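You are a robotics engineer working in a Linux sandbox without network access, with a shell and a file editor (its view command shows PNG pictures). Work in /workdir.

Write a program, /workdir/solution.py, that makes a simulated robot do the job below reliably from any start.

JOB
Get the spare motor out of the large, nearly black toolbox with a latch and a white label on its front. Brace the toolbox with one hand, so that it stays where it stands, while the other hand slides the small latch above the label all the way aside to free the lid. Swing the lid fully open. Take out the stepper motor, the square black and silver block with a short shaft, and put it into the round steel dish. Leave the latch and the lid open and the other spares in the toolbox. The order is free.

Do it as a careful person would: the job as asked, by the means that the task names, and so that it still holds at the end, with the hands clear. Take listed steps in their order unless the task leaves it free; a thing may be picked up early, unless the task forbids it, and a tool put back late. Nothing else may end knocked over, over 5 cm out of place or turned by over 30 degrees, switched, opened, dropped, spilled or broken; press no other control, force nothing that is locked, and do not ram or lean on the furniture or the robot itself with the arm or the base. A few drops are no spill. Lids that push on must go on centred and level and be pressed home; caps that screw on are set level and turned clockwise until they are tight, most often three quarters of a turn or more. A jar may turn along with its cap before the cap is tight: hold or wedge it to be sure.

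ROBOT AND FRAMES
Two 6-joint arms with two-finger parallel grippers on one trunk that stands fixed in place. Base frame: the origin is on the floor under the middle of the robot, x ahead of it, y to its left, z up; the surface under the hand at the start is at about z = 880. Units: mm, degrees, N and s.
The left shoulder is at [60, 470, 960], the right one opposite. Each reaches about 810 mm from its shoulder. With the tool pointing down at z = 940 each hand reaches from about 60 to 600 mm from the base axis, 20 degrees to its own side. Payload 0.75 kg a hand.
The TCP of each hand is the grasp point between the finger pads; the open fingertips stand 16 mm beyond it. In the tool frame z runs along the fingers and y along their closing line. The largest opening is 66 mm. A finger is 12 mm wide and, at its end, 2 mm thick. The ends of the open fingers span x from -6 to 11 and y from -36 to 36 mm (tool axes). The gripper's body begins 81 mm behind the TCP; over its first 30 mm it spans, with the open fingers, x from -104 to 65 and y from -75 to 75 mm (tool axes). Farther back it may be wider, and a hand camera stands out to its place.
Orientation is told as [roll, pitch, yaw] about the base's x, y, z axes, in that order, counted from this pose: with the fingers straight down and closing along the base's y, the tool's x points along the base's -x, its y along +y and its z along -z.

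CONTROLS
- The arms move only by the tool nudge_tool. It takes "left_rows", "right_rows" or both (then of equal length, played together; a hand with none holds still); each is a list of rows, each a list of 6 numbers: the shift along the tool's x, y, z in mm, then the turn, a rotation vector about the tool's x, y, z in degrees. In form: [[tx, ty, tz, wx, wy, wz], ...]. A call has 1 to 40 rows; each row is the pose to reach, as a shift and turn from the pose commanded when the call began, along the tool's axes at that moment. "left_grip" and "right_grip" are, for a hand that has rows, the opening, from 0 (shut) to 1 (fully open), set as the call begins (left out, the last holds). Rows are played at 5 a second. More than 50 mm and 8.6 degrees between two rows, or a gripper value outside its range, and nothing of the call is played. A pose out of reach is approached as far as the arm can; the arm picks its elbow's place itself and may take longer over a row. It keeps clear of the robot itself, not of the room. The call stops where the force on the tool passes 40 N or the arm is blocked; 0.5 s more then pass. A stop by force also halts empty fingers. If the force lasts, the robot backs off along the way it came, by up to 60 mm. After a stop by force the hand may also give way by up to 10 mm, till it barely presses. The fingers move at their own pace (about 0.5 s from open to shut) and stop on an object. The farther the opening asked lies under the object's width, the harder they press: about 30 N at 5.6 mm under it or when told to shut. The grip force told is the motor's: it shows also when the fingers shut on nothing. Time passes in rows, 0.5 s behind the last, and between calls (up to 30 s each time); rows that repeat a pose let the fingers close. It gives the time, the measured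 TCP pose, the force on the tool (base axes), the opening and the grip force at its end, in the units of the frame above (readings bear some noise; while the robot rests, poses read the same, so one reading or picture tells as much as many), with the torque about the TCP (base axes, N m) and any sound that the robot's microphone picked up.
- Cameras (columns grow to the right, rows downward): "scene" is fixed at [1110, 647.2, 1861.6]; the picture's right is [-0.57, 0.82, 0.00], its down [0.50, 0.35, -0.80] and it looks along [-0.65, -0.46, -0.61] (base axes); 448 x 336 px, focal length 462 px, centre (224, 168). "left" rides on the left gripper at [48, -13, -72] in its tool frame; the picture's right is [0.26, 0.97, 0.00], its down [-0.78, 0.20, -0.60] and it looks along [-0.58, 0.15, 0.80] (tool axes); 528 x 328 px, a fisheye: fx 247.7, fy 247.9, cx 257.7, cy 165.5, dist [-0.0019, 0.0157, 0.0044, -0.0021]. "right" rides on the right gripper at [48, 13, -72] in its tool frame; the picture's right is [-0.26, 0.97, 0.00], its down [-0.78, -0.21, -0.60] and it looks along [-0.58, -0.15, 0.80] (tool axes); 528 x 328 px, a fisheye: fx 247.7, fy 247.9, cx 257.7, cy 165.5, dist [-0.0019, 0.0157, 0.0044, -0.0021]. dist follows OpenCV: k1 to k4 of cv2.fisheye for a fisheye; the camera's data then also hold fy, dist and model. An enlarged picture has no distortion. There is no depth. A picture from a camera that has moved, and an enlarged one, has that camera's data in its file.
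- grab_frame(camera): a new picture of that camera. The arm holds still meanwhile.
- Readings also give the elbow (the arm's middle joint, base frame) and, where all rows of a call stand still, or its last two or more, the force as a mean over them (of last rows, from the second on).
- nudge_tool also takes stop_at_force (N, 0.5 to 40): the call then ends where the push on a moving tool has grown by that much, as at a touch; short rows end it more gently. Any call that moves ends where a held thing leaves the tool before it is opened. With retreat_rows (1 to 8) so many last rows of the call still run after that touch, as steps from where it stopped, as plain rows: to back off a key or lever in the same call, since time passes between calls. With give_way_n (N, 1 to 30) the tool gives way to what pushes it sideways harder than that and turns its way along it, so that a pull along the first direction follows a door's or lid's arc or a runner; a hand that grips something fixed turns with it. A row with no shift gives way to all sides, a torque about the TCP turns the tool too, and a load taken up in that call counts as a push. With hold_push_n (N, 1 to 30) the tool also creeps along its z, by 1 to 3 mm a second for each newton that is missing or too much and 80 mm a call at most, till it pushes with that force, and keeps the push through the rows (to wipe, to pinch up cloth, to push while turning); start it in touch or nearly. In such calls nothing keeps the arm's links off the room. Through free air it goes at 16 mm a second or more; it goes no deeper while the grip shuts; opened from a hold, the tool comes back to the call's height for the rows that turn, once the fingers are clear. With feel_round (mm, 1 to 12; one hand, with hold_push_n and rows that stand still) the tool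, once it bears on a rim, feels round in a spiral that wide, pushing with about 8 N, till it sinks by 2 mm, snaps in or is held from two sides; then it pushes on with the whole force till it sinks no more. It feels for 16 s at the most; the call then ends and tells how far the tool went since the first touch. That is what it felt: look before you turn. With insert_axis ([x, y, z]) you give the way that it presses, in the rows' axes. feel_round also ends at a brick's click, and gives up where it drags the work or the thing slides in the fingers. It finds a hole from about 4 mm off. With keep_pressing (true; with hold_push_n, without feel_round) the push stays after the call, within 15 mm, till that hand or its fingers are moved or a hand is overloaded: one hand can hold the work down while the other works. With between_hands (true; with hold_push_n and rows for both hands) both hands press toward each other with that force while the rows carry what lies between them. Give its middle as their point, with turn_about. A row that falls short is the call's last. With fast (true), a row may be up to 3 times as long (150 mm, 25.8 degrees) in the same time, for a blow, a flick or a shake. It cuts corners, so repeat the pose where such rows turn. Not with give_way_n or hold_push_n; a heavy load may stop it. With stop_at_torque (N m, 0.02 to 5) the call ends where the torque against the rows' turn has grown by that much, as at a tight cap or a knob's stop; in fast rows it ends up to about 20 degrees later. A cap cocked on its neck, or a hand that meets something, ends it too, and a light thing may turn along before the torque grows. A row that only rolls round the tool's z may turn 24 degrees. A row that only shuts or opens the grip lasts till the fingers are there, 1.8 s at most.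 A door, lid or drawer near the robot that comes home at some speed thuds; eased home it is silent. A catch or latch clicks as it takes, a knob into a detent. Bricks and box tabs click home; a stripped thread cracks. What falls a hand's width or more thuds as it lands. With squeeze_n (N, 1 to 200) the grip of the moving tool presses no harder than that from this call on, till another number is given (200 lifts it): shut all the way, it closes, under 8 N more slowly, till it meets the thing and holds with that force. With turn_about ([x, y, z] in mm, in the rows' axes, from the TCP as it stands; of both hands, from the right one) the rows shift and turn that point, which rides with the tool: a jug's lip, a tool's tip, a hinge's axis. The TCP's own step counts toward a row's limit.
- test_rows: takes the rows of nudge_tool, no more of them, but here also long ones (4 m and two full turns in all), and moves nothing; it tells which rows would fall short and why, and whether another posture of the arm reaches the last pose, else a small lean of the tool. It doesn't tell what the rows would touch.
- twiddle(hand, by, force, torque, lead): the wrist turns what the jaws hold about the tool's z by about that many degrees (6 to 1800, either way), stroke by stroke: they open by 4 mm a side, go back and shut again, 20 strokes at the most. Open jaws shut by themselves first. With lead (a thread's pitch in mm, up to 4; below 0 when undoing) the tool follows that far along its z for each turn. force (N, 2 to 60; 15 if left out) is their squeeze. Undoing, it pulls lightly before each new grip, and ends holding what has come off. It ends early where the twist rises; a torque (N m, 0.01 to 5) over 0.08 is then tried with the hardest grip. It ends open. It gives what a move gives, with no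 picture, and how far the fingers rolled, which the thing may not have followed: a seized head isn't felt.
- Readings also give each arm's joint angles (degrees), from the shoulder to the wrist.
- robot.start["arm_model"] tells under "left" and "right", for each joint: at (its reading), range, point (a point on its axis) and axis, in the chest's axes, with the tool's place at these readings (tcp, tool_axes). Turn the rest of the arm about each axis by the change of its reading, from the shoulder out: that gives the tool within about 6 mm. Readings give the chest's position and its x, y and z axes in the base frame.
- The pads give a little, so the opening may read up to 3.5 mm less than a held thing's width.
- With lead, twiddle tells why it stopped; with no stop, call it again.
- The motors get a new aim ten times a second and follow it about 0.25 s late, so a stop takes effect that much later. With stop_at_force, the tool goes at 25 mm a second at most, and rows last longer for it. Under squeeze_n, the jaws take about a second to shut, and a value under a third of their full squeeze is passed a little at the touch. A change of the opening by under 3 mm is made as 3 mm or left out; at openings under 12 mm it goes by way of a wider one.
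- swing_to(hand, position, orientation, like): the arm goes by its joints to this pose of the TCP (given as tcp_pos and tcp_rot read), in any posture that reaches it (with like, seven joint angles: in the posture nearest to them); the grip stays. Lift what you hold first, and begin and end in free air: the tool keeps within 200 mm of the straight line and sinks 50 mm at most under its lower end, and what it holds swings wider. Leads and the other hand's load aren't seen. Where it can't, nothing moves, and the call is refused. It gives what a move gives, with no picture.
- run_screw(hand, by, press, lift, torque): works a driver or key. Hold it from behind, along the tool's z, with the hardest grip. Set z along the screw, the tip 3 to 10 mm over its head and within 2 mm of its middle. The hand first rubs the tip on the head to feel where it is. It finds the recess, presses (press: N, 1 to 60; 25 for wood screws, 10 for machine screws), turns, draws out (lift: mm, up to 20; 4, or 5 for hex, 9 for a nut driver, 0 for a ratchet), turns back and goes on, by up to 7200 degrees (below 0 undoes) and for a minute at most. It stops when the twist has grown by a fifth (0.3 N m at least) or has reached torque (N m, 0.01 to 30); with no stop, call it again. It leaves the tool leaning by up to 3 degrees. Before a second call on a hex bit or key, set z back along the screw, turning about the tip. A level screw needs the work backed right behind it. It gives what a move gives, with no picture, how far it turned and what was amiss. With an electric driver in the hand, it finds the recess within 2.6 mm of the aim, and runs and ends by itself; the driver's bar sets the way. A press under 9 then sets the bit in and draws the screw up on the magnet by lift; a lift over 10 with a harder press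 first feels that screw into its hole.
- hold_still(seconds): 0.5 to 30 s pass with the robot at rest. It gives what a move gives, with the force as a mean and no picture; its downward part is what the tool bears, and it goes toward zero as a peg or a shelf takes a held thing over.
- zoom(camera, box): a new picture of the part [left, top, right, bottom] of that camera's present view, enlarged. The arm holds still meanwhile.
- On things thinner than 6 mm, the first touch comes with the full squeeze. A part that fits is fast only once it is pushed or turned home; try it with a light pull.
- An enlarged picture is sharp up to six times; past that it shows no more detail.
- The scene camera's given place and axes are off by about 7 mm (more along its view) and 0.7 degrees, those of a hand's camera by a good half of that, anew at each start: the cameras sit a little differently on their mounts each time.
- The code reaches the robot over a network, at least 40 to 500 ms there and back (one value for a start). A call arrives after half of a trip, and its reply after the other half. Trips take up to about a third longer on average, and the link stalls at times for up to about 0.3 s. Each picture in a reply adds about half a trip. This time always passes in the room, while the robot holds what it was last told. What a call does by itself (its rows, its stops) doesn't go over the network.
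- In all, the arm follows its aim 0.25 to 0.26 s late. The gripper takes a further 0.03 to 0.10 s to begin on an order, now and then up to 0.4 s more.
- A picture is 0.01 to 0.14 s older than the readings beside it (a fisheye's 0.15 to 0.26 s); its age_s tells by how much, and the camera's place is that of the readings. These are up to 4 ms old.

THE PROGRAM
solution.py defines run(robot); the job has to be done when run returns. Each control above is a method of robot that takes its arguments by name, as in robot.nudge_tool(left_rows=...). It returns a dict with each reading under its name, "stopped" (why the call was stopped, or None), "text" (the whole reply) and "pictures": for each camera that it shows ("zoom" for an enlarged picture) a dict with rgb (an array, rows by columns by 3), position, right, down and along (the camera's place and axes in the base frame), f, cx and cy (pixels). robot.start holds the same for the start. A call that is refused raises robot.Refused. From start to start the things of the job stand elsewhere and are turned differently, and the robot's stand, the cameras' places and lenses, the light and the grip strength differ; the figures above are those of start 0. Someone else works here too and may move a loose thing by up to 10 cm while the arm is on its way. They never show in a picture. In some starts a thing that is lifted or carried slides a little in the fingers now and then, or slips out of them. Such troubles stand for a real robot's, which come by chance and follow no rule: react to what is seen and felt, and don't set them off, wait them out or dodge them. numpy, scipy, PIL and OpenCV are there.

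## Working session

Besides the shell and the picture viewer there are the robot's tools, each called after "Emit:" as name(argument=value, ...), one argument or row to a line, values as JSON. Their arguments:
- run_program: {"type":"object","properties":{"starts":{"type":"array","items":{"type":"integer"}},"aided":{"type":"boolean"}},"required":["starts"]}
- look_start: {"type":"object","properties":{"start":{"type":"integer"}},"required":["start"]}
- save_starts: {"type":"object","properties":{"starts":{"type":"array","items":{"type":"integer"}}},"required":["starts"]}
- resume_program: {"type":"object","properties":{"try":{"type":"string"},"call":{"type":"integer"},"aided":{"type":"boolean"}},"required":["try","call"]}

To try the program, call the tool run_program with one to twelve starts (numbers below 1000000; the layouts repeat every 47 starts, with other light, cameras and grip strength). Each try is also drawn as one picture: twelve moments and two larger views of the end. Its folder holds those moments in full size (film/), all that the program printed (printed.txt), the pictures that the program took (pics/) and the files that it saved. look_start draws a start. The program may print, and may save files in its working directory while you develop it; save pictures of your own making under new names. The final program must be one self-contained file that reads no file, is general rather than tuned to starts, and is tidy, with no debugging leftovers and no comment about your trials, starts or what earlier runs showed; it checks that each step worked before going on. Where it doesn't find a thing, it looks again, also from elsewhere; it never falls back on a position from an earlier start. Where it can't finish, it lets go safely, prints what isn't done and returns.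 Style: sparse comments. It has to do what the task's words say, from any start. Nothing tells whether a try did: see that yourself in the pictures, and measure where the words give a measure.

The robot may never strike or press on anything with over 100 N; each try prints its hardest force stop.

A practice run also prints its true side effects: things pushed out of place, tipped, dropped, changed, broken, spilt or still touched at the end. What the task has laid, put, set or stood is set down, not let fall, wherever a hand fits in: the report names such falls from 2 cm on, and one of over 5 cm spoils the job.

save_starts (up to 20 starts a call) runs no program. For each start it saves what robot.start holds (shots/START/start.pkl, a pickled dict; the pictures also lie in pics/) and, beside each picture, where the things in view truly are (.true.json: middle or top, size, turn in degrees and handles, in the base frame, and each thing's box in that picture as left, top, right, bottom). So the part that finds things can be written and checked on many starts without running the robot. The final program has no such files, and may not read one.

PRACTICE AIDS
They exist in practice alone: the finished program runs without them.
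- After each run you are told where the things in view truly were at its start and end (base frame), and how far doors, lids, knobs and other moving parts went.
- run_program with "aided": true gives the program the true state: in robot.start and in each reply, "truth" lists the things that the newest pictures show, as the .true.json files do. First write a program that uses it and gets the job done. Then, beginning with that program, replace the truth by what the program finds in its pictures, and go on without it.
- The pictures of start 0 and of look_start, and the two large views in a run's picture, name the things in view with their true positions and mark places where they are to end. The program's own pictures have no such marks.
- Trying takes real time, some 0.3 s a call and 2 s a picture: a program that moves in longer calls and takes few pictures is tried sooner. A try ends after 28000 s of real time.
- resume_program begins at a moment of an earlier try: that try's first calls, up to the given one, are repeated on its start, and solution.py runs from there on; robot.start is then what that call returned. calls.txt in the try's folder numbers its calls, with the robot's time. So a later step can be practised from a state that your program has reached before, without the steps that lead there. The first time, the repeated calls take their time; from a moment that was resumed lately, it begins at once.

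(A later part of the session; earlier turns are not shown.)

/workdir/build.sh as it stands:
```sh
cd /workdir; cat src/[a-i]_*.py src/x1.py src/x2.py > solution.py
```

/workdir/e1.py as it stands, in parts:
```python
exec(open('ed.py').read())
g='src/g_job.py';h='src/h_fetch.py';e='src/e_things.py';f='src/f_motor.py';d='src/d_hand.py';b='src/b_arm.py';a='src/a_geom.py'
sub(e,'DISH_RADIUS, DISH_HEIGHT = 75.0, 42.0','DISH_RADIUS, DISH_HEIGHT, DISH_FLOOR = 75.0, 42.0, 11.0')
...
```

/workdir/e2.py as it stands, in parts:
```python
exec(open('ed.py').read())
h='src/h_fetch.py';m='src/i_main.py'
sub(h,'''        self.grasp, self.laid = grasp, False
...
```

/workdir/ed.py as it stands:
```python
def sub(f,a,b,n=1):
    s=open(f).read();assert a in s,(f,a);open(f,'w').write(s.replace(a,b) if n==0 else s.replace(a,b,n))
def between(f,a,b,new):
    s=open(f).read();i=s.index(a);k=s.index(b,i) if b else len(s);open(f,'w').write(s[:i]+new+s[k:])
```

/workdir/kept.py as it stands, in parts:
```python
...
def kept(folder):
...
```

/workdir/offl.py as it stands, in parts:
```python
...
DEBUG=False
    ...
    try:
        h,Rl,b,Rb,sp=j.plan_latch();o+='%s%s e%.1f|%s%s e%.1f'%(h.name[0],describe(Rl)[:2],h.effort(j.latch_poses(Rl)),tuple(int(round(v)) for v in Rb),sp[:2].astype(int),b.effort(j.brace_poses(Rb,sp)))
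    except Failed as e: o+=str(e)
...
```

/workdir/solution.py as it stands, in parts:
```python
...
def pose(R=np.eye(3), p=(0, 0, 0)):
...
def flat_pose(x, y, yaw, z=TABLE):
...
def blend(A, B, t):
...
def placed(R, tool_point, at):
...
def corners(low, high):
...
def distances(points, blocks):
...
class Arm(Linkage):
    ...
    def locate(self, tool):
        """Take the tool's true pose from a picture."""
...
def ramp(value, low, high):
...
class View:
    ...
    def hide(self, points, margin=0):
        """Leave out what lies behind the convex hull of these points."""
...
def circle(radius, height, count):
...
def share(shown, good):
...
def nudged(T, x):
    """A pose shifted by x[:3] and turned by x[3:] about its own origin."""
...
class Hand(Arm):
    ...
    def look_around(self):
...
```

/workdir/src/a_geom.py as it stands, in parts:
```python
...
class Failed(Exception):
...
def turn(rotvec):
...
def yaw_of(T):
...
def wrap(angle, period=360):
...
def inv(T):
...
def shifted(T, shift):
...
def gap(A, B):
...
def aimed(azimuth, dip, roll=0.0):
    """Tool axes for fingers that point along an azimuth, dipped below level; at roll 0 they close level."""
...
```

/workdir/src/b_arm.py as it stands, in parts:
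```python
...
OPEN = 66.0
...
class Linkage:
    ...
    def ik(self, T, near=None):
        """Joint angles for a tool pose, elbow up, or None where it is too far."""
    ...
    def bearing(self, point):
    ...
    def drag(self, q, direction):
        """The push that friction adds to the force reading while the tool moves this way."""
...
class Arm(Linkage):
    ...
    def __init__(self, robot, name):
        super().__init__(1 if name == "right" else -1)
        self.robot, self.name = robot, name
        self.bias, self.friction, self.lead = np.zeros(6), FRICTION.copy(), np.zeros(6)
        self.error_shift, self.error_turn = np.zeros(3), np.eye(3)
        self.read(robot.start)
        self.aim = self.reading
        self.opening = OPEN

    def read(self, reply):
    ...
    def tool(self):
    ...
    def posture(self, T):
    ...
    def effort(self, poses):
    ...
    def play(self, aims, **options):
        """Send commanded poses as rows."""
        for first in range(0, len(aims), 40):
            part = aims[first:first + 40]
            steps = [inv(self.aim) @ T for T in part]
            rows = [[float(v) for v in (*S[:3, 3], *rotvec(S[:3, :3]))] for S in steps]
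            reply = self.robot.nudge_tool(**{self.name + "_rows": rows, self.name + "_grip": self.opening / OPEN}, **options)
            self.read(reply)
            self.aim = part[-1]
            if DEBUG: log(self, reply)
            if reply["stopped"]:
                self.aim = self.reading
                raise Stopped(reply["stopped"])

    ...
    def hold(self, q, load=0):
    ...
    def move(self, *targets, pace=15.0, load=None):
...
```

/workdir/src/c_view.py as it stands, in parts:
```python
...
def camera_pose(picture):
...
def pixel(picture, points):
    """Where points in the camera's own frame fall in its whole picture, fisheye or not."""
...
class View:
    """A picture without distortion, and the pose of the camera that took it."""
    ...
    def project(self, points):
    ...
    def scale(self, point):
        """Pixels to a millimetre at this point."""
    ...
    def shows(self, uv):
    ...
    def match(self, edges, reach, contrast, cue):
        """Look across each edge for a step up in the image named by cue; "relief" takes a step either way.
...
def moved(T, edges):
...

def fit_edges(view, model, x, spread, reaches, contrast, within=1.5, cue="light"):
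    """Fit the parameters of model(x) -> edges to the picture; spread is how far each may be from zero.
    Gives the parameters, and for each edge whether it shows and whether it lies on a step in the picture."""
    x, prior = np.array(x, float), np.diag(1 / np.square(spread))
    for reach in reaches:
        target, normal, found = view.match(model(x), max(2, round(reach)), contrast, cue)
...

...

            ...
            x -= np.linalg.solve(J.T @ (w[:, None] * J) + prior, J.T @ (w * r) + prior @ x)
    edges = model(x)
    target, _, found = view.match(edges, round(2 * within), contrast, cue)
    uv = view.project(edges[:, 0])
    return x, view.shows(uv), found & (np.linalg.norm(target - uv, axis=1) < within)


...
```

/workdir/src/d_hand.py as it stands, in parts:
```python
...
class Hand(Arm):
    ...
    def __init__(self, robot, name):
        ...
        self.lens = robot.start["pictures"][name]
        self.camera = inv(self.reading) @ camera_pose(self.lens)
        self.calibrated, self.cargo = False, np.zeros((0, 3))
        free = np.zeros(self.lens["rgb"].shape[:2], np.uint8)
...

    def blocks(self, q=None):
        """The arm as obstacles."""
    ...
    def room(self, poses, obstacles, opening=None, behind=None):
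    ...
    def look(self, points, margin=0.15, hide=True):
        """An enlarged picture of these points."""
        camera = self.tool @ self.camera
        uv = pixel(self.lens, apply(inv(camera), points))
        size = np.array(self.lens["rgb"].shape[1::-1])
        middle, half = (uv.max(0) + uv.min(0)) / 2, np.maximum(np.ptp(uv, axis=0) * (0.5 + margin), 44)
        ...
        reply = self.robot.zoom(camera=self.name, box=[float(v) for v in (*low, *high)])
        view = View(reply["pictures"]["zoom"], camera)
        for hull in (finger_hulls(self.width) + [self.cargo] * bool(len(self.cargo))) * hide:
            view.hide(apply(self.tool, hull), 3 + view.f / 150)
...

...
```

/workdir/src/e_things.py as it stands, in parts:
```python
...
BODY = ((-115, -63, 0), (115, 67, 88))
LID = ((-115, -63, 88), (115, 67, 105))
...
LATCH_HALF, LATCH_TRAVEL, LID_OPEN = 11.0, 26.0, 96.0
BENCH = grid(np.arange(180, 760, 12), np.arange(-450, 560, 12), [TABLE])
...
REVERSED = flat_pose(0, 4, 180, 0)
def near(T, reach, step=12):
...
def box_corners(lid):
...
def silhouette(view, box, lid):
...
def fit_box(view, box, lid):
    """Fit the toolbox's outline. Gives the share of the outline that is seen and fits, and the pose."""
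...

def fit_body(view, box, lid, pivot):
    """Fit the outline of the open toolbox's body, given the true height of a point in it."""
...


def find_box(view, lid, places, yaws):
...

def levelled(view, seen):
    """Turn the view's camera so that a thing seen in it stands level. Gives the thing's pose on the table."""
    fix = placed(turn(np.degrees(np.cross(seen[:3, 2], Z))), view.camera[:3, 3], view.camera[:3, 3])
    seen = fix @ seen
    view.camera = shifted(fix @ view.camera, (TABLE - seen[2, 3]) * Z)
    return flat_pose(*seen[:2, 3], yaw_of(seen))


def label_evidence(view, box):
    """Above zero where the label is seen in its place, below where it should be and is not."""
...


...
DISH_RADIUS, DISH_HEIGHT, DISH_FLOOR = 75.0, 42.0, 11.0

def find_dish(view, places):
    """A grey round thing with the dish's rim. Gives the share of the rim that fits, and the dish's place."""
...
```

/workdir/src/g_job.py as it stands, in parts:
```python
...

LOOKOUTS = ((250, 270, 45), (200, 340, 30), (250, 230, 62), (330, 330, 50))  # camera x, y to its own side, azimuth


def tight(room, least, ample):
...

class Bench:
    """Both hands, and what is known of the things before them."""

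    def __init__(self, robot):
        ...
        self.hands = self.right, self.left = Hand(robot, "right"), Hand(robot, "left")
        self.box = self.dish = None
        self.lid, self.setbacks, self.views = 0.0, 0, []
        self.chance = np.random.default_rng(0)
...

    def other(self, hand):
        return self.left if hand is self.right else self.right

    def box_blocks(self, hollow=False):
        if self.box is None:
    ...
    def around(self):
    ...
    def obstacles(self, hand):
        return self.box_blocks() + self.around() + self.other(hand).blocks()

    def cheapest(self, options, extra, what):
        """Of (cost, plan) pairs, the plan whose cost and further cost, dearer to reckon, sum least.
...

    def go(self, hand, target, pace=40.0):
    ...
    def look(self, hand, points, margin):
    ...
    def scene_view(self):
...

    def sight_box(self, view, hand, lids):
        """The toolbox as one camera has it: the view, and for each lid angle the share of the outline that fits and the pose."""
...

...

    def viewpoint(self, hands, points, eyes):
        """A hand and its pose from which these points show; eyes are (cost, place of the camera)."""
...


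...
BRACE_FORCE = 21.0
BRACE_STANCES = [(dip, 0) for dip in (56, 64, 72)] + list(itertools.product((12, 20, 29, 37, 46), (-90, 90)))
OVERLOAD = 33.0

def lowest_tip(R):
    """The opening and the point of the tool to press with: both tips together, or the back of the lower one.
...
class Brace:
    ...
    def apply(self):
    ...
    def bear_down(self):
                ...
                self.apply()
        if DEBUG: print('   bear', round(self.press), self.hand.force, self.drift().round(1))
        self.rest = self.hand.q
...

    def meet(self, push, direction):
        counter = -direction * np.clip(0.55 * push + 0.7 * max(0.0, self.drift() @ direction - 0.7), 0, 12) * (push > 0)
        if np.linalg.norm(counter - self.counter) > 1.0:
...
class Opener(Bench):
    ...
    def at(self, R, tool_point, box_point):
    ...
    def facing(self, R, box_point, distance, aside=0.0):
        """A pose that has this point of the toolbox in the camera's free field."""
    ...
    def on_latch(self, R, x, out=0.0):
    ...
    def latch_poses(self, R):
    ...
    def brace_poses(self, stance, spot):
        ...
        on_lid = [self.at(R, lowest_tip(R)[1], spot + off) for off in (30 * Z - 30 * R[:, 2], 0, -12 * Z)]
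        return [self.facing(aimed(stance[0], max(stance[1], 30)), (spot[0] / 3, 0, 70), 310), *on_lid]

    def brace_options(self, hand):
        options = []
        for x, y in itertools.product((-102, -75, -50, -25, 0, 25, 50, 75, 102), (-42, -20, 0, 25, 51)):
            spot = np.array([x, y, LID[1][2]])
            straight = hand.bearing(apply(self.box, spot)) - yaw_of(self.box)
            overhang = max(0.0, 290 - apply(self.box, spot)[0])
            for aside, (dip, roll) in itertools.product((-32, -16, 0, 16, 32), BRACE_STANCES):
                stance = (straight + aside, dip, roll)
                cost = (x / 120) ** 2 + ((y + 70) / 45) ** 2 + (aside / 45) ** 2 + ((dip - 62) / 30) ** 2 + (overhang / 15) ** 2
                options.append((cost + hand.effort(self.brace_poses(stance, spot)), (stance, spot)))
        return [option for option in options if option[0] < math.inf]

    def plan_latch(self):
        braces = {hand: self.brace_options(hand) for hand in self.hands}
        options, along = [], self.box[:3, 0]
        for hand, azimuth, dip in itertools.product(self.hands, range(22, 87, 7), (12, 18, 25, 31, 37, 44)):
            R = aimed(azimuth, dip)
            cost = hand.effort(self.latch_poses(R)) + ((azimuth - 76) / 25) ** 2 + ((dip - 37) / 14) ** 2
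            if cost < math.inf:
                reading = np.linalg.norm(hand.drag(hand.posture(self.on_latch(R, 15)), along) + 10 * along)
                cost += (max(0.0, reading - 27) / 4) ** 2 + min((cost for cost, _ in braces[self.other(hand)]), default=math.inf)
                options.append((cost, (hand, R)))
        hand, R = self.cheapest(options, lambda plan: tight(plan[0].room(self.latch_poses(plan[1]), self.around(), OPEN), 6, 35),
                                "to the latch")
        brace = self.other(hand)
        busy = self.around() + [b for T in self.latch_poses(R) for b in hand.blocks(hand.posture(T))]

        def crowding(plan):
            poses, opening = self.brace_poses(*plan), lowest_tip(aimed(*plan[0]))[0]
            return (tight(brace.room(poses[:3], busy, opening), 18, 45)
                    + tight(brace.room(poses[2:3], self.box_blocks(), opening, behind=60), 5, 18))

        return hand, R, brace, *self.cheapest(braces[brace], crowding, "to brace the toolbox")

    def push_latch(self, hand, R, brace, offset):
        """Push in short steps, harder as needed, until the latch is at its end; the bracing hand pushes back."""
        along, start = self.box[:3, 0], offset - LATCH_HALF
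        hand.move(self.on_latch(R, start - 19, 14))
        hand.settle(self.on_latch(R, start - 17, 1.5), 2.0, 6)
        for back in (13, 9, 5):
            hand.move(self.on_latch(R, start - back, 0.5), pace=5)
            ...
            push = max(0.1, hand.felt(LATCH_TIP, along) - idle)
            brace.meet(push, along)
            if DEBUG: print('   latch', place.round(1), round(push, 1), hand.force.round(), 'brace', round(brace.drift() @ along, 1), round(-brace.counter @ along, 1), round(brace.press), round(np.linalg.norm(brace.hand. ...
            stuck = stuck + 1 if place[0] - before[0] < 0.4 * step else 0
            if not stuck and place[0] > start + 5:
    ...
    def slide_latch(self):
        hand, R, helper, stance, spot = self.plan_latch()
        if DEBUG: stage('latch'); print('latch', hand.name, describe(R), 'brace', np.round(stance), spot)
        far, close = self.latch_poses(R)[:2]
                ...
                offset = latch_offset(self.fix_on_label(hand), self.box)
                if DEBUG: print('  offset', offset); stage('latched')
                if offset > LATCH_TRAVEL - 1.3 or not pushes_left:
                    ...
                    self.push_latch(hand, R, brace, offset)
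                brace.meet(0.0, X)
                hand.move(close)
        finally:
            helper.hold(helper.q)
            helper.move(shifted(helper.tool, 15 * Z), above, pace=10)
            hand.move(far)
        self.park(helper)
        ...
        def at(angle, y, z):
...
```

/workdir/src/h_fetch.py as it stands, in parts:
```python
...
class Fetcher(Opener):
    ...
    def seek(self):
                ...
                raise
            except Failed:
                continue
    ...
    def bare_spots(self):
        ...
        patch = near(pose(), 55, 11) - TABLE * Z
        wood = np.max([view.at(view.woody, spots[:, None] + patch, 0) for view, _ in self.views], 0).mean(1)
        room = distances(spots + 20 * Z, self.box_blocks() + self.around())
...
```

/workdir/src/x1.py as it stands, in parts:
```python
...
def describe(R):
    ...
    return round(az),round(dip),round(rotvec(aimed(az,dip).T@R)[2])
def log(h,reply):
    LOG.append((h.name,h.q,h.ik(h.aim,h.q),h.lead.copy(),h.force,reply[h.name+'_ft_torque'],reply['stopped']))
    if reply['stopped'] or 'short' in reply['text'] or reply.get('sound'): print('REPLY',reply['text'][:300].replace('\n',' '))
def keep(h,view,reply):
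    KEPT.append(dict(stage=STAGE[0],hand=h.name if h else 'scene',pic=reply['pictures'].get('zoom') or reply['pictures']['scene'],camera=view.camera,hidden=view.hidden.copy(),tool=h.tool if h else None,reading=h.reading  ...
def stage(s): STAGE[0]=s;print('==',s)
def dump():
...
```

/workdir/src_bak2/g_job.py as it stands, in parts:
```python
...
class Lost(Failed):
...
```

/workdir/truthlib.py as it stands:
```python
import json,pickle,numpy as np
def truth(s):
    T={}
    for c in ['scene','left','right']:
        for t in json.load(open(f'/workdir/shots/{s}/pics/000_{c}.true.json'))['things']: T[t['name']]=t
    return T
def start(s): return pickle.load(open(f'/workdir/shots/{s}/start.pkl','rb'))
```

```bash
cd /workdir && cat > t12.py <<'EOF'
exec(open('kept.py').read())
from truthlib import *
np.set_printoptions(suppress=True,precision=1,linewidth=160)
K=kept('runs/023_start103');M={}
for i,k in enumerate(K):
    if k['hand']=='scene': continue
    m=inv(k['reading'])@camera_pose(k['pic']);m0=M.setdefault(k['hand'],m)
    print(i,k['stage'][:5],k['hand'][0],(m-m0)[:3,3],round(gap(m,m0)[1],2),end=' | ')
print(K[0]['pic'].keys())
EOF
python3 t12.py; ls runs/023_start103 runs/023_start103/pics | head -20; sed -n 30,33p runs/023_start103/calls.txt
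```

```text
0 surve r [0. 0. 0.] 0.0 | 1 surve l [0. 0. 0.] 0.0 | 2 surve r [-0.9 -0.4  0.5] 0.44 | 3 surve l [-1.1  0.2 -0.3] 0.14 | 4 surve r [-0.9 -0.3  0.6] 0.45 | 5 surve l [-1.2  0.2 -0.5] 0.18 | 6 surve r [-1.  -0.3  0.6] 0.47 | 7 surve l [-1.2  0.2 -0.4] 0.19 | 8 latch r [ 0.8  0.  -0.4] 0.06 | 9 latch l [-0.7  1.3  0.7] 0.18 | 10 latch r [ 1.1 -0.2 -0.1] 0.14 | 11 latch r [ 3.4 -0.6  2.2] 0.61 | 12 latch r [ 0.6  0.3 -0.7] 0.06 | 13 lid r [-0.5 -0.6 -0.3] 0.28 | 14 lid r [-0.9 -0.  -0.4] 0.09 | 15 surve r [ 0.3 -0.8 -0.8] 0.25 | 16 surve l [-1.3  0.2 -0.1] 0.13 | 17 surve r [ 0.4 -0.9 -1.1] 0.29 | 18 surve l [-1.5  0.1 -0.4] 0.18 | 19 surve l [-1.6  0.1 -0.4] 0.2 | 20 seek r [ 0.5 -0.9 -0.1] 0.1 | 21 seek r [ 0.5 -0.8 -0.1] 0.1 | 22 pick r [ 0.1 -0.7  0.2] 0.09 | 23 pick r [ 0.1 -0.7  0.2] 0.09 | 24 pick r [ 0.1 -1.2  0.5] 0.13 | 25 seek l [-0.3 -0.4 -0.6] 0.11 | 26 pick l [-0.1  0.  -0.4] 0.05 | 27 pick l [-0.   0.1 -0.4] 0.05 | 28 put l [-0.5  0.4 -0.4] 0.07 | 29 seek l [ 0.5 -0.1 -0.2] 0.06 | 30 seek l [ 0.5 -0.1 -0.2] 0.07 | dict_keys(['position', 'right', 'down', 'along', 'f', 'cx', 'cy', 'age_s', 'rgb'])
runs/023_start103:
calls.txt
film
film.png
kept.pkl
log.pkl
out.txt
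pics
printed.txt
solution.py

runs/023_start103/pics:
000_left.json
000_left.png
000_right.json
000_right.png
000_scene.json
000_scene.png
001_zoom.json
001_zoom.png
30 39.2 s nudge_tool
31 40.3 s nudge_tool
32 41.1 s nudge_tool
33 41.9 s nudge_tool
```

```bash
cd /workdir && cat > e3.py <<'EOF'
exec(open('ed.py').read())
g='src/g_job.py';h='src/h_fetch.py';e='src/e_things.py';d='src/d_hand.py';b='src/b_arm.py';m='src/i_main.py'
sub(b,'''        self.robot, self.name = robot, name
        self.bias''','''        self.robot, self.name, self.partner = robot, name, None
        self.bias''')
sub(b,'''            self.read(reply)
            self.aim = part[-1]
''','''            self.read(reply)
            self.partner.read(reply)
            self.aim = part[-1]
''')
sub(d,'''        self.camera = inv(self.reading) @ camera_pose(self.lens)
''','''        self.camera = self.mount = inv(self.reading) @ camera_pose(self.lens)
''')
sub(d,'''        camera = self.tool @ self.camera
        uv = pixel(self.lens, apply(inv(camera), points))
''','''        uv = pixel(self.lens, apply(inv(self.tool @ self.camera), points))
''')
sub(d,'''        view = View(reply["pictures"]["zoom"], camera)
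''','''        picture = reply["pictures"]["zoom"]
        self.reading = camera_pose(picture) @ inv(self.mount)
        self.q = self.ik(self.reading, self.q)
        view = View(picture, self.tool @ self.camera)
''')
sub(g,'''        self.box = self.dish = None
''','''        self.right.partner, self.left.partner = self.left, self.right
        self.box = self.dish = None
''')
sub(g,'''    def other(self, hand):
        return self.left if hand is self.right else self.right

''','')
import re
for f in (g,h):
    s=open(f).read();open(f,'w').write(s.replace('self.other(hand)','hand.partner'))
sub(g,'''        return [self.facing(aimed(stance[0], max(stance[1], 30)), (spot[0] / 3, 0, 70), 310), *on_lid]
''','''        lookout = aimed(stance[0], np.clip(stance[1], 28, 42), stance[2] or -90)
        return [self.facing(lookout, (spot[0] / 3, 0, 70), 280, -140 * np.sign(lookout[2, 1])), *on_lid]
''')
between(g,'    def brace_options(','    def push_latch(','''    def brace_options(self, hand):
        options = []
        for x, y in itertools.product((-99, -87, -72, -50, -25, 0, 25, 50, 72, 87, 99), (-42, -22, 0, 25, 46)):
            spot = np.array([x, y, LID[1][2]])
            straight = hand.bearing(apply(self.box, spot)) - yaw_of(self.box)
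            overhang = max(0.0, 290 - apply(self.box, spot)[0])
            for aside, (dip, roll) in itertools.product((-32, -16, 0, 16, 32), BRACE_STANCES):
                stance = (straight + aside, dip, roll)
                cost = (x / 74) ** 6 + ((y + 60) / 30) ** 2 + (aside / 45) ** 2 + BRACE_STANCES[dip, roll] + (overhang / 15) ** 2
                options.append((cost + hand.effort(self.brace_poses(stance, spot)), (stance, spot)))
        return [option for option in options if option[0] < math.inf]

    def plan_brace(self, hand, R, options):
        helper = hand.partner
        busy = self.around() + [b for T in self.latch_poses(R) for b in hand.blocks(hand.posture(T))]

        def crowding(plan):
            poses, opening = self.brace_poses(*plan), lowest_tip(aimed(*plan[0]))[0]
            cost = 0.0
            for T, things, behind, least, ample in ((poses[2], busy, None, 18, 45), (poses[2], self.box_blocks(), 60, 5, 18)):
                cost += tight(helper.room([T], things, opening, behind), least, ample) if cost < math.inf else 0
            return cost + (tight(helper.room(poses[:2], busy, OPEN), 18, 35) if cost < math.inf else 0)

        return least_costly(options, crowding)

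    def plan_latch(self):
        braces = {hand: self.shaken(self.brace_options(hand)) for hand in self.hands}
        floor = {hand: min((cost for cost, _ in braces[hand]), default=math.inf) for hand in self.hands}
        options, chosen, along = [], {}, self.box[:3, 0]
        for hand, azimuth, dip in itertools.product(self.hands, range(22, 87, 7), (12, 18, 25, 31, 37, 44)):
            R = aimed(azimuth, dip)
            cost = hand.effort(self.latch_poses(R)) + ((azimuth - 78) / 20) ** 2 + ((dip - 37) / 14) ** 2
            if cost < math.inf:
                reading = np.linalg.norm(hand.drag(hand.posture(self.on_latch(R, 15)), along) + 10 * along)
                options.append((cost + (max(0.0, reading - 27) / 4) ** 2 + floor[hand.partner], (hand, azimuth, dip)))

        def further(plan):
            hand, R = plan[0], aimed(*plan[1:])
            cost = tight(hand.room(self.latch_poses(R), self.around(), OPEN), 6, 35)
            if cost == math.inf or len(chosen) >= 8 and any(chosen.values()):
                return math.inf
            more, chosen[plan] = self.plan_brace(hand, R, braces[hand.partner])
            return cost + more - floor[hand.partner]

        plan = self.cheapest(options, further, "to the latch with the toolbox braced")
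        return plan[0], aimed(*plan[1:]), *chosen[plan]

''')
sub(g,'hand, R, helper, stance, spot = self.plan_latch()\n','hand, R, stance, spot = self.plan_latch()\n        helper = hand.partner\n')
sub(g,'''BRACE_STANCES = [(dip, 0) for dip in (56, 64, 72)] + list(itertools.product((12, 20, 29, 37, 46), (-90, 90)))
''','''BRACE_STANCES = {(58, 0): 0.6, (66, 0): 0.0, (74, 0): 0.0,  # dip and roll: cost
                 **{(dip, roll): cost for dip, cost in ((12, 3.0), (20, 1.8), (28, 0.8), (36, 0.4), (45, 0.2)) for roll in (-90, 90)}}
''')
between(g,'    def cheapest(','    def go(','''    def shaken(self, options):
        """After setbacks the costs are shaken, so that another way gets its turn."""
        return [(cost + 0.7 * max(0, self.setbacks - 1) * self.chance.random(), plan) for cost, plan in options]

    def cheapest(self, options, extra, what):
        cost, plan = least_costly(self.shaken(options), extra)
        if DEBUG: print('plan', what, round(cost, 1))
        if plan is None:
            raise Failed(f"found no way {what}")
        return plan

''')
sub(g,'''class Bench:
''','''def least_costly(options, extra):
    """Of (cost, plan) pairs, the one whose cost and further cost, dearer to reckon, sum least."""
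    best = (math.inf, None)
    for cost, plan in sorted(options, key=lambda option: option[0]):
        if cost >= best[0]:
            break
        best = min(best, (cost + extra(plan), plan), key=lambda option: option[0])
    return best


class Bench:
''')
sub(g,'''    def meet(self, push, direction):
''','''    def holds(self):
        drift = self.drift()
        return drift[2] > -4 and np.linalg.norm(drift) < 14

    def meet(self, push, direction):
''')
sub(g,'''            brace.meet(push, along)
            if DEBUG: print('   latch', place.round(1), round(push, 1), hand.force.round(), 'brace', round(brace.drift() @ along, 1), round(-brace.counter @ along, 1), round(brace.press), round(np.linalg.norm(brace.hand.force)))
''','''            if not brace.holds():
                break
            brace.meet(push, along)
            if DEBUG: print('   latch %.1f %.1f %.1f F%.1f r%.0f' % (*place, push, np.linalg.norm(hand.force)), 'brace %.1f %.1f %.1f' % tuple(brace.drift() @ self.box[:3, :3]), 'c%.1f p%.0f r%.0f' % (-brace.counter @ along, brace.press, np.linalg.norm(brace.hand.force)), true_box())
''')
sub(g,'''                brace.meet(0.0, X)
                hand.move(close)
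        finally:
            helper.hold(helper.q)
            helper.move(shifted(helper.tool, 15 * Z), above, pace=10)
''','''                if not brace.holds():
                    raise Lost("the bracing hand slipped")
                brace.meet(0.0, X)
                hand.move(close)
        finally:
            helper.hold(helper.q)
            helper.move(shifted(helper.tool, 12 * (Z - helper.tool[:3, 2])), above, pace=10)
''')
sub(g,"if DEBUG: print('   bear', round(self.press), self.hand.force, self.drift().round(1))","if DEBUG: print('   bear', round(self.press), self.hand.force, self.drift().round(1), true_box())")
sub(g,"if DEBUG: print('  offset', offset); stage('latched')","if DEBUG: print('  offset', offset, true_box()); stage('latched')")
sub('src/x1.py','def log(h,reply):\n','''TRUTH={};FIRST={}
def note(reply):
    for t in reply.get('truth') or []: TRUTH[t['name']]=t;FIRST.setdefault(t['name'],t)
def true_box():
    if 'spares case' not in TRUTH: return ''
    a,b=FIRST['spares case'],TRUTH['spares case'];d=turn(-a['yaw']*Z)@np.subtract(b['centre'],a['centre'])
    return 'T %.0f %.0f %.0f L%s'%(d[0],d[1],wrap(b['yaw']-a['yaw']),TRUTH.get('spares case latch',{}).get('now'))
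def log(h,reply):
    note(reply)
''')
sub('src/x1.py','def keep(h,view,reply):\n','def keep(h,view,reply):\n    note(reply)\n')
sub('src/x1.py',"print('REPLY',reply['text'][:300].replace('\\n',' '))","print('REPLY',h.name,reply['stopped'],reply.get('sound'),h.width,h.force)")
s=open('offl.py').read()
between('offl.py','        h,Rl,b,Rb,sp=j.plan_latch()','    except Failed','''        h,Rl,Rb,sp=j.plan_latch();b=h.partner;o+='%s%s e%.0f|%s%s e%.0f %.0fs'%(h.name[0],describe(Rl)[:2],h.effort(j.latch_poses(Rl)),tuple(int(round(v)) for v in Rb),sp[:2].astype(int),b.effort(j.brace_poses(Rb,sp)),time.time()-t)
''')
between('offl.py','''    try:
        h,Rl,x''',None,"    print(o.replace(', ',' '),end=' ;; ',flush=True)\n")
EOF
python3 e3.py && sh build.sh && (python3 offl.py $(seq 0 23) > o1.txt & python3 offl.py $(seq 24 46) > o2.txt; wait; cat o1.txt o2.txt)
```

```text
 0 r(78 37) e0|(-14 36 -90)[-72 -42] e0 6s ;;  1 r(64 31) e0|(-58 36 -90)[-72 -22] e2 4s ;;  2 r(71 37) e0|(-70 36 90)[ 50 -22] e0 10s ;;  3 r(85 44) e1|(5 28 -90)[-72 -42] e1 2s ;;  4 r(78 37) e0|(-7 45 -90)[-72 -42] e0 11s ;;  5 r(85 37) e0|(21 28 -90)[-72 -42] e0 4s ;;  6 r(85 44) e2|(1 28 90)[-72 -42] e0 3s ;;  7 l(85 25) e1|(203 66 0)[ 25 -22] e0 11s ;;  8 r(78 37) e0|(10 36 -90)[-72 -42] e0 8s ;;  9 r(85 31) e0|(24 36 -90)[-72 -42] e0 4s ;; 10 r(85 37) e0|(20 28 -90)[-72 -42] e0 6s ;; 11 r(78 37) e0|(1 36 90)[-72 -42] e1 4s ;; 12 r(85 31) e0|(11 66 0)[-72 -42] e0 10s ;; 13 r(78 37) e0|(-12 36 -90)[-72 -42] e1 3s ;; 14 r(78 37) e0|(-3 36 -90)[-72 -42] e0 3s ;; 15 l(78 37) e0|(197 45 90)[ 50 -22] e0 11s ;; 16 r(78 37) e0|(-13 36 -90)[-72 -42] e0 3s ;; 17 l(64 37) e0|(183 45 -90)[ 72 -42] e0 9s ;; 18 r(64 37) e0|(-7 28 -90)[-72 -22] e0 2s ;; 19 l(85 37) e1|(205 45 90)[ 50 -22] e0 12s ;; 20 l(78 37) e0|(210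 45 -90)[ 50 -22] e0 17s ;; 21 l(71 31) e0|(-114 66 0)[ 50 -22] e0 15s ;; 22 l(78 31) e0|(183 45 90)[ 50 -22] e0 11s ;; 23 r(78 37) e0|(4 28 -90)[-72 -42] e0 5s ;; 24 l(78 44) e1|(214 36 90)[ 50 -22] e0 11s ;; 25 r(78 37) e0|(-68 36 -90)[-25 -22] e0 7s ;; 26 r(85 44) e2|(5 28 90)[-72 -42] e0 5s ;; 27 l(78 31) e0|(214 66 0)[ 50 -22] e0 13s ;; 28 r(78 37) e0|(-8 36 -90)[-72 -42] e0 3s ;; 29 r(71 37) e0|(-17 36 -90)[-25 -22] e0 5s ;; 30 r(85 37) e0|(16 36 -90)[-72 -42] e0 5s ;; 31 r(85 44) e1|(-9 28 90)[-72 -42] e0 2s ;; 32 r(85 37) e0|(-17 28 -90)[-72 -42] e0 1s ;; 33 r(64 25) e0|(11 28 -90)[-72 -42] e0 2s ;; 34 l(78 44) e0|(196 36 90)[ 50 -22] e0 11s ;; 35 r(85 37) e0|(-2 66 0)[-50 -22] e0 10s ;; 36 r(78 37) e0|(1 36 -90)[-72 -42] e0 3s ;; 37 r(71 31) e0|(-21 45 -90)[-72 -42] e0 7s ;; 38 r(29 37) e1|(-72 36 -90)[  0 -22] e0 3s ;; 39 l(78 37) e0|(-110 36 90)[-25 -22] e0 9s ;; 40 l(57 37) e0|(192 45 -90)[ 72 -42] e0 9s ;; 41 l(78 37) e0|(220 45 -90)[ 50 -22] e0 14s ;; 42 l(71 31) e0|(209 66 0)[ 50 -22] e0 19s ;; 43 found no way to the latch with the toolbox braced ;; 44 r(71 31) e0|(-6 28 -90)[-72 -42] e1 3s ;; 45 r(78 37) e0|(-58 45 -90)[ 50 -22] e0 13s ;; 46 r(71 31) e0|(-1 28 -90)[-72 -42] e0 2s ;; 
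```

```bash
cd /workdir && cat > e4.py <<'EOF'
exec(open('ed.py').read())
g='src/g_job.py';e='src/e_things.py'
sub(e,'''def fit_body(''','''def box_evidence(view, box, lid):
    """How much of the outline lies on a step from dark to bright, less what has wood on its inside."""
    edges = moved(box, silhouette(view, box, lid))
    good = on_steps(view, edges, 0.18, max(1.5, 3 * view.scale(box[:3, 3])), "glow")[1]
    return good.sum() - 2 * view.at(view.woody, edges[:, 0] - 7 * edges[:, 2], 0).sum()


def fit_body(''')
c='src/c_view.py'
sub(c,'''    edges = model(x)
    target, _, found = view.match(edges, round(2 * within), contrast, cue)
    uv = view.project(edges[:, 0])
    return x, view.shows(uv), found & (np.linalg.norm(target - uv, axis=1) < within)
''','''    return x, *on_steps(view, model(x), contrast, within, cue)
''')
sub(c,'''def fit_edges(''','''def on_steps(view, edges, contrast, within, cue):
    """For each edge, whether it shows and whether it lies on a step in the picture."""
    target, _, found = view.match(edges, round(2 * within), contrast, cue)
    uv = view.project(edges[:, 0])
    return view.shows(uv), found & (np.linalg.norm(target - uv, axis=1) < within)


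def fit_edges(''')
sub(c,'''    Gives the parameters, and for each edge whether it shows and whether it lies on a step in the picture."""''','''    Gives the parameters, and which edges show and which fit."""''')
EOF
python3 e4.py && sh build.sh && cat > t13.py <<'EOF'
exec(open('kept.py').read())
import sys
LIDS=[96,80,62,44,22,0]
def zooms(f):
    K=kept(f);opened=False;out=[]
    for i,k in enumerate(K):
        if k['stage']=='lid': opened=True
        if k['stage'].startswith('surv') and k['hand']!='scene':
            box=next((j['box'] for j in K[i+1:] if not j['stage'].startswith('surv') and j['box'] is not None),k['box'])
            if box is None: continue
            v=k['view'];u=v.project(apply(box,(0,0,70)))
            if np.abs(u/v.size-.5).max()<.2 and 250<v.size.max()/v.scale(box[:3,3])<900: out.append((v,box,96 if opened else 0,k['hand']))
    return out
for f in sys.argv[1:]:
    Z_=zooms('runs/'+f);seen={}
    for v,box,true,hand in Z_:
        if (true,hand) in seen: continue
        fits=[max(fit_box(v,box,l),find_box(v,l,near(box,48),yaw_of(box)+np.arange(-8,9,8)),key=lambda x:x[0]) for l in LIDS]
        seen[true,hand]=np.array([box_evidence(v,b,l) for (q,b),l in zip(fits,LIDS)])
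    print(f[4:],*['%d:%s'%(t,sum(seen.get((t,h),0) for h in('left','right')).round().astype(int)) for t in (0,96) if (t,'left') in seen or (t,'right') in seen])
EOF
(python3 t13.py 023_start10{0,1,2,3} 022_start0 015_start21 > o1.txt & python3 t13.py 023_start10{4,6} 022_start{12,42} 015_start46 > o2.txt; wait; cat o1.txt o2.txt)
```

```text
start100 0:[ 19  23 -12 -19  27  64] 96:[163 128 109  39  10 129]
start101
start102 0:[-43 -56  48 128 131 163] 96:[261 170 157  98  92 125]
start103 0:[-51 -47 -84 145 112 146] 96:[250 195 162 104 110 156]
start0 0:[-31 -95  10 102 146 196] 96:[257 184 163  66 120 153]
start21 0:[ -5  34 -40 -40 124 187] 96:[164 100  10 -75  -1  93]
start104 0:[-29 -54 -83 120  92 117] 96:[208 147 120 117 100  93]
start106 0:[-85 -71  50  57  86 174] 96:[240 177 -35  21  48 142]
start12 0:[-77 -62  83  51  78 165] 96:[229 177 -16  30  33 133]
start42 0:[ 17  -2 -35  29  81 146] 96:[151 111  74  62  50  58]
start46 0:[-14 -22 -20  29  75 162] 96:[237 196 161 116  57 121]
```

```bash
cd /workdir && cp solution.py sol_old.py && cat > e5.py <<'EOF'
exec(open('ed.py').read())
g='src/g_job.py';e='src/e_things.py'
between(e,'def find_dish(',None,'''def search_rim(view, place):
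    """The place near this one where the dish's rim meets the most contrast."""
    spots, rim = np.concatenate([near(pose(p=place), 30, 3) + dz * Z for dz in (-11, 0, 11)]), circle(DISH_RADIUS, DISH_HEIGHT, 48)
    aside = max(2.5, 1.5 / view.scale(place)) * rim[:, 2]
    tone, warmth = (view.at(image, spots[:, None] + rim[:, 0] + aside, np.nan) - view.at(image, spots[:, None] + rim[:, 0] - aside, np.nan)
                    for image in (view.tone, view.warmth))
    return spots[np.nan_to_num(np.clip(np.abs(tone) + 2 * warmth, 0, 0.4), nan=0.15).mean(1).argmax()]


def find_dish(view, places):
    """A grey round thing with the dish's rim. Gives the share of the rim that fits, and the dish's place."""
    tone, warmth = view.against_wood
    steel = ramp(-warmth, 0.06, 0.22) * ramp(tone, -1.0, -0.6)
    inside = np.concatenate([circle(r, DISH_HEIGHT, n)[:, 0] for r, n in ((20, 6), (42, 12), (62, 18))])
    around = circle(DISH_RADIUS + 17, DISH_HEIGHT, 24)[:, 0]
    score = view.at(steel, places[:, None] + inside, 0.3).mean(1) - view.at(steel, places[:, None] + around, 0.2).mean(1)
    rim, fits = circle(DISH_RADIUS - 0.5, DISH_HEIGHT, 72), [(0.0, None)]
    for _ in range(4):
        place = places[score.argmax()]
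        if score.max() < 0.22:
            break
        score[np.linalg.norm(places - place, axis=1) < 45] = 0
        start, scale = pose(p=search_rim(view, place)), view.scale(place)
        x, shown, good = fit_edges(view, lambda x: moved(nudged(start, x), rim), np.zeros(6), [40, 40, 6, 1, 1, 0.1],
                                   scale * np.array([6, 4, 2]), 0.08, max(1.5, 2.5 * scale), "relief")
        fits.append((share(shown, good), nudged(start, x)))
    return max(fits, key=lambda fit: fit[0])
''')
between(g,'    def sight_box(','    def viewpoint(','''    def look_out(self, x, y, azimuth):
        for hand in self.hands:
            hand.locate(hand.reading)
            self.go(hand, placed(aimed(azimuth * hand.side, 62), hand.camera[:3, 3], (x, 30 - y * hand.side, 1300)))
        views = [(hand.look_around(), hand) for hand in self.hands]
        self.views += [view for view, _ in views]
        return views

    def sight_box(self, view, hand, lids):
        """The toolbox as one camera has it: the view, and for each lid angle the fit's quality, pose and evidence."""
        if self.box is None or lids == [0]:
            places, yaws = BENCH, range(0, 180, 8)
        else:
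            places, yaws = near(self.box, 150), yaw_of(self.box) + np.arange(-40, 41, 8)
        fits = [find_box(view, lid, places, yaws) for lid in lids]
        quality, box = max(fits, key=lambda fit: fit[0])
        if quality > 0.45 and hand:
            view = self.look(hand, apply(box, box_corners(max(lids))), 0.15)
            fits = [max(fit_box(view, box, lid), find_box(view, lid, near(box, 48), yaw_of(box) + np.arange(-8, 9, 8)),
                        key=lambda fit: fit[0]) for lid in lids]
        if DEBUG: print('  sight', hand and hand.name, [round(float(v[0]), 2) for v in fits], [round(box_evidence(view, v[1], l)) for v, l in zip(fits, lids) if v[0]], box is not None and (box[:3, 3].round().tolist(), round(yaw_of(box))))
        return view, {lid: (quality, box, box_evidence(view, box, lid) if quality else 0) for lid, (quality, box) in zip(lids, fits)}

    def settle_box(self, sightings, lids):
        lid = max(lids, key=lambda lid: sum(max(fits[lid][2], 0) for _, fits in sightings) + 25 * (lid in (0, LID_OPEN)))
        quality, best, _ = max((fits[lid] for _, fits in sightings), key=lambda fit: fit[0])
        if quality < 0.62:
            return False
        boxes, weights, label = [], [], 0.0
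        for view, fits in sightings:
            quality, box, _ = fits[lid]
            if quality > 0.58 and gap(box, best)[0] < 80 and abs(wrap(yaw_of(box) - yaw_of(best), 180)) < 15:
                box = box if box[:3, 0] @ best[:3, 0] > 0 else box @ REVERSED
                label += label_evidence(view, box) - label_evidence(view, box @ REVERSED)
                boxes.append(levelled(view, box))
                weights.append(quality - 0.5)
        box = boxes[0]
        for k in range(1, len(boxes)):
            box = blend(box, boxes[k], weights[k] / sum(weights[:k + 1]))
        if DEBUG: print('  label', round(label, 1), len(boxes), 'lid', lid)
        if lids == [0] and abs(label) < 0.3:
            return False
        self.box, self.lid = box @ REVERSED if lids == [0] and label < 0 else box, lid
        return True

    def sight_dish(self, view, hand):
        quality, dish = find_dish(view, BENCH[distances(BENCH, self.box_blocks()) > 45])
        if quality > 0.3 and hand:
            view = self.look(hand, apply(dish, circle(DISH_RADIUS, DISH_HEIGHT, 8)[:, 0]), 0.5)
            view.hide(apply(self.box, corners(BODY[0], LID[1])))
            quality, dish = find_dish(view, near(dish, 40, 6))
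        if DEBUG: print('  dish', hand and hand.name, round(quality, 2), dish is not None and dish[:3, 3].round())
        return quality, dish

    def settle_dish(self, sightings, least):
        quality, dish = max(sightings, key=lambda fit: fit[0])
        if quality > least:
            self.dish = flat_pose(*np.mean([d[:2, 3] for q, d in sightings if q > least - 0.1 and gap(d, dish)[0] < 70], 0), 0)
        return quality > least

    def survey(self, lids):
        """Find the toolbox, with its lid at one of these angles, and the dish."""
        self.views = []
        for lookout in BOX_LOOKOUTS:
            views = self.look_out(*lookout)
            sightings = [self.sight_box(view, hand, lids) for view, hand in views]
            if self.settle_box(sightings, lids) or self.settle_box(sightings + [self.sight_box(self.scene_view(), None, lids)], lids):
                break
        else:
            raise Failed("did not find the toolbox")
        dishes = [self.sight_dish(view, hand) for view, hand in views]
        for lookout in DISH_LOOKOUTS:
            if self.settle_dish(dishes, 0.68):
                return
            dishes += [self.sight_dish(view, hand) for view, hand in self.look_out(*lookout)]
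        if not self.settle_dish(dishes + [self.sight_dish(self.scene_view(), None)], 0.5):
            raise Failed("did not find the dish")

''')
sub(g,'''LOOKOUTS = ((250, 270, 45), (200, 340, 30), (250, 230, 62), (330, 330, 50))  # camera x, y to its own side, azimuth
''','''BOX_LOOKOUTS = ((250, 270, 45), (200, 340, 30), (250, 230, 62), (330, 330, 50))  # camera x, y to its own side, azimuth
DISH_LOOKOUTS = ((220, 340, 0), (200, 230, 30), (330, 330, 50))
''')
between(e,'def levelled(','def label_evidence(','''def levelled(view, seen):
    """A thing's pose on the table, with the camera turned so that the thing stands level."""
    seen = placed(turn(np.degrees(np.cross(seen[:3, 2], Z))), view.camera[:3, 3], view.camera[:3, 3]) @ seen
    return flat_pose(*seen[:2, 3], yaw_of(seen))


''')
sub('src/h_fetch.py','for view, _ in self.views]','for view in self.views]')
EOF
python3 e5.py && sh build.sh && cat > t14.py <<'EOF'
exec(open('kept.py').read())
import sys
old={};exec(open('sol_old.py').read(),old)
R=[];bad=[]
for f in sys.argv[1:]:
    K=kept('runs/'+f);d=K[-1]['dish'];n=0
    for i,k in enumerate(K):
        v=k['view'];u=v.project(d[:3,3]+42*Z)
        if k['hand']=='scene' or np.abs(u/v.size-.5).max()>.3 or v.size.max()/v.scale(d[:3,3])>700 or v.size.max()/v.scale(d[:3,3])<200 or k['stage'] in('pick','latch','lid'): continue
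        n+=1
        if n>9: continue
        a,A=old['find_dish'](v,near(d,130,6));b,B=find_dish(v,near(d,130,6));R.append((a,b))
        if b<.62 or a>b+.1: bad.append((f,i,k['stage'],round(a,2),round(b,2),B is not None and (B-d)[:3,3].round().tolist()))
print(len(R),np.percentile(R,[5,20,50],axis=0).round(2).T);print(*bad,sep='\n')
EOF
(python3 t14.py 023_start10{0,1,2,3} 022_start0 > o1.txt & python3 t14.py 023_start10{4,6} 022_start{12,42} > o2.txt; wait; cat o1.txt o2.txt)
```

```text
27 [[0.39 0.71 0.79]
 [0.63 0.71 0.79]]
('023_start100', 6, 'survey', np.float64(0.88), np.float64(0.66), [2.0, 10.0, -22.0])
('023_start102', 4, 'survey', 0.0, np.float64(0.27), [10.0, 44.0, 11.0])
('023_start103', 29, 'seek', np.float64(0.96), np.float64(0.7), [2.0, 1.0, -13.0])
('023_start103', 30, 'seek', np.float64(0.96), np.float64(0.62), [-2.0, -2.0, -14.0])
34 [[0.46 0.6  0.74]
 [0.62 0.7  0.78]]
('023_start104', 18, 'survey', np.float64(0.77), np.float64(0.58), [1.0, 29.0, 15.0])
('023_start104', 60, 'survey', np.float64(0.63), np.float64(0.59), [-18.0, -12.0, -13.0])
('023_start106', 33, 'seek', np.float64(0.78), np.float64(0.64), [-2.0, -3.0, 1.0])
```

```bash
cd /workdir && cat > e6.py <<'EOF'
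exec(open('ed.py').read())
e='src/e_things.py'
between(e,'        start, scale = pose(p=search_rim','    return max(fits, key=lambda fit: fit[0])\n\x00'[:0] or None,'''        scale = view.scale(place)
        for start, reaches in ((pose(p=place), (14, 8, 4, 2)), (pose(p=search_rim(view, place)), (6, 4, 2))):
            x, shown, good = fit_edges(view, lambda x: moved(nudged(start, x), rim), np.zeros(6), [40, 40, 6, 1, 1, 0.1],
                                       scale * np.array(reaches), 0.08, max(1.5, 2.5 * scale), "relief")
            fits.append((share(shown, good), nudged(start, x)))
    return max(fits, key=lambda fit: fit[0])
''')
open('src/x1.py','a').write('SETBACKS=3\n')
EOF
python3 e6.py && sh build.sh && python3 -c "exec(open('solution.py').read())"
```

```text
(no output)
```

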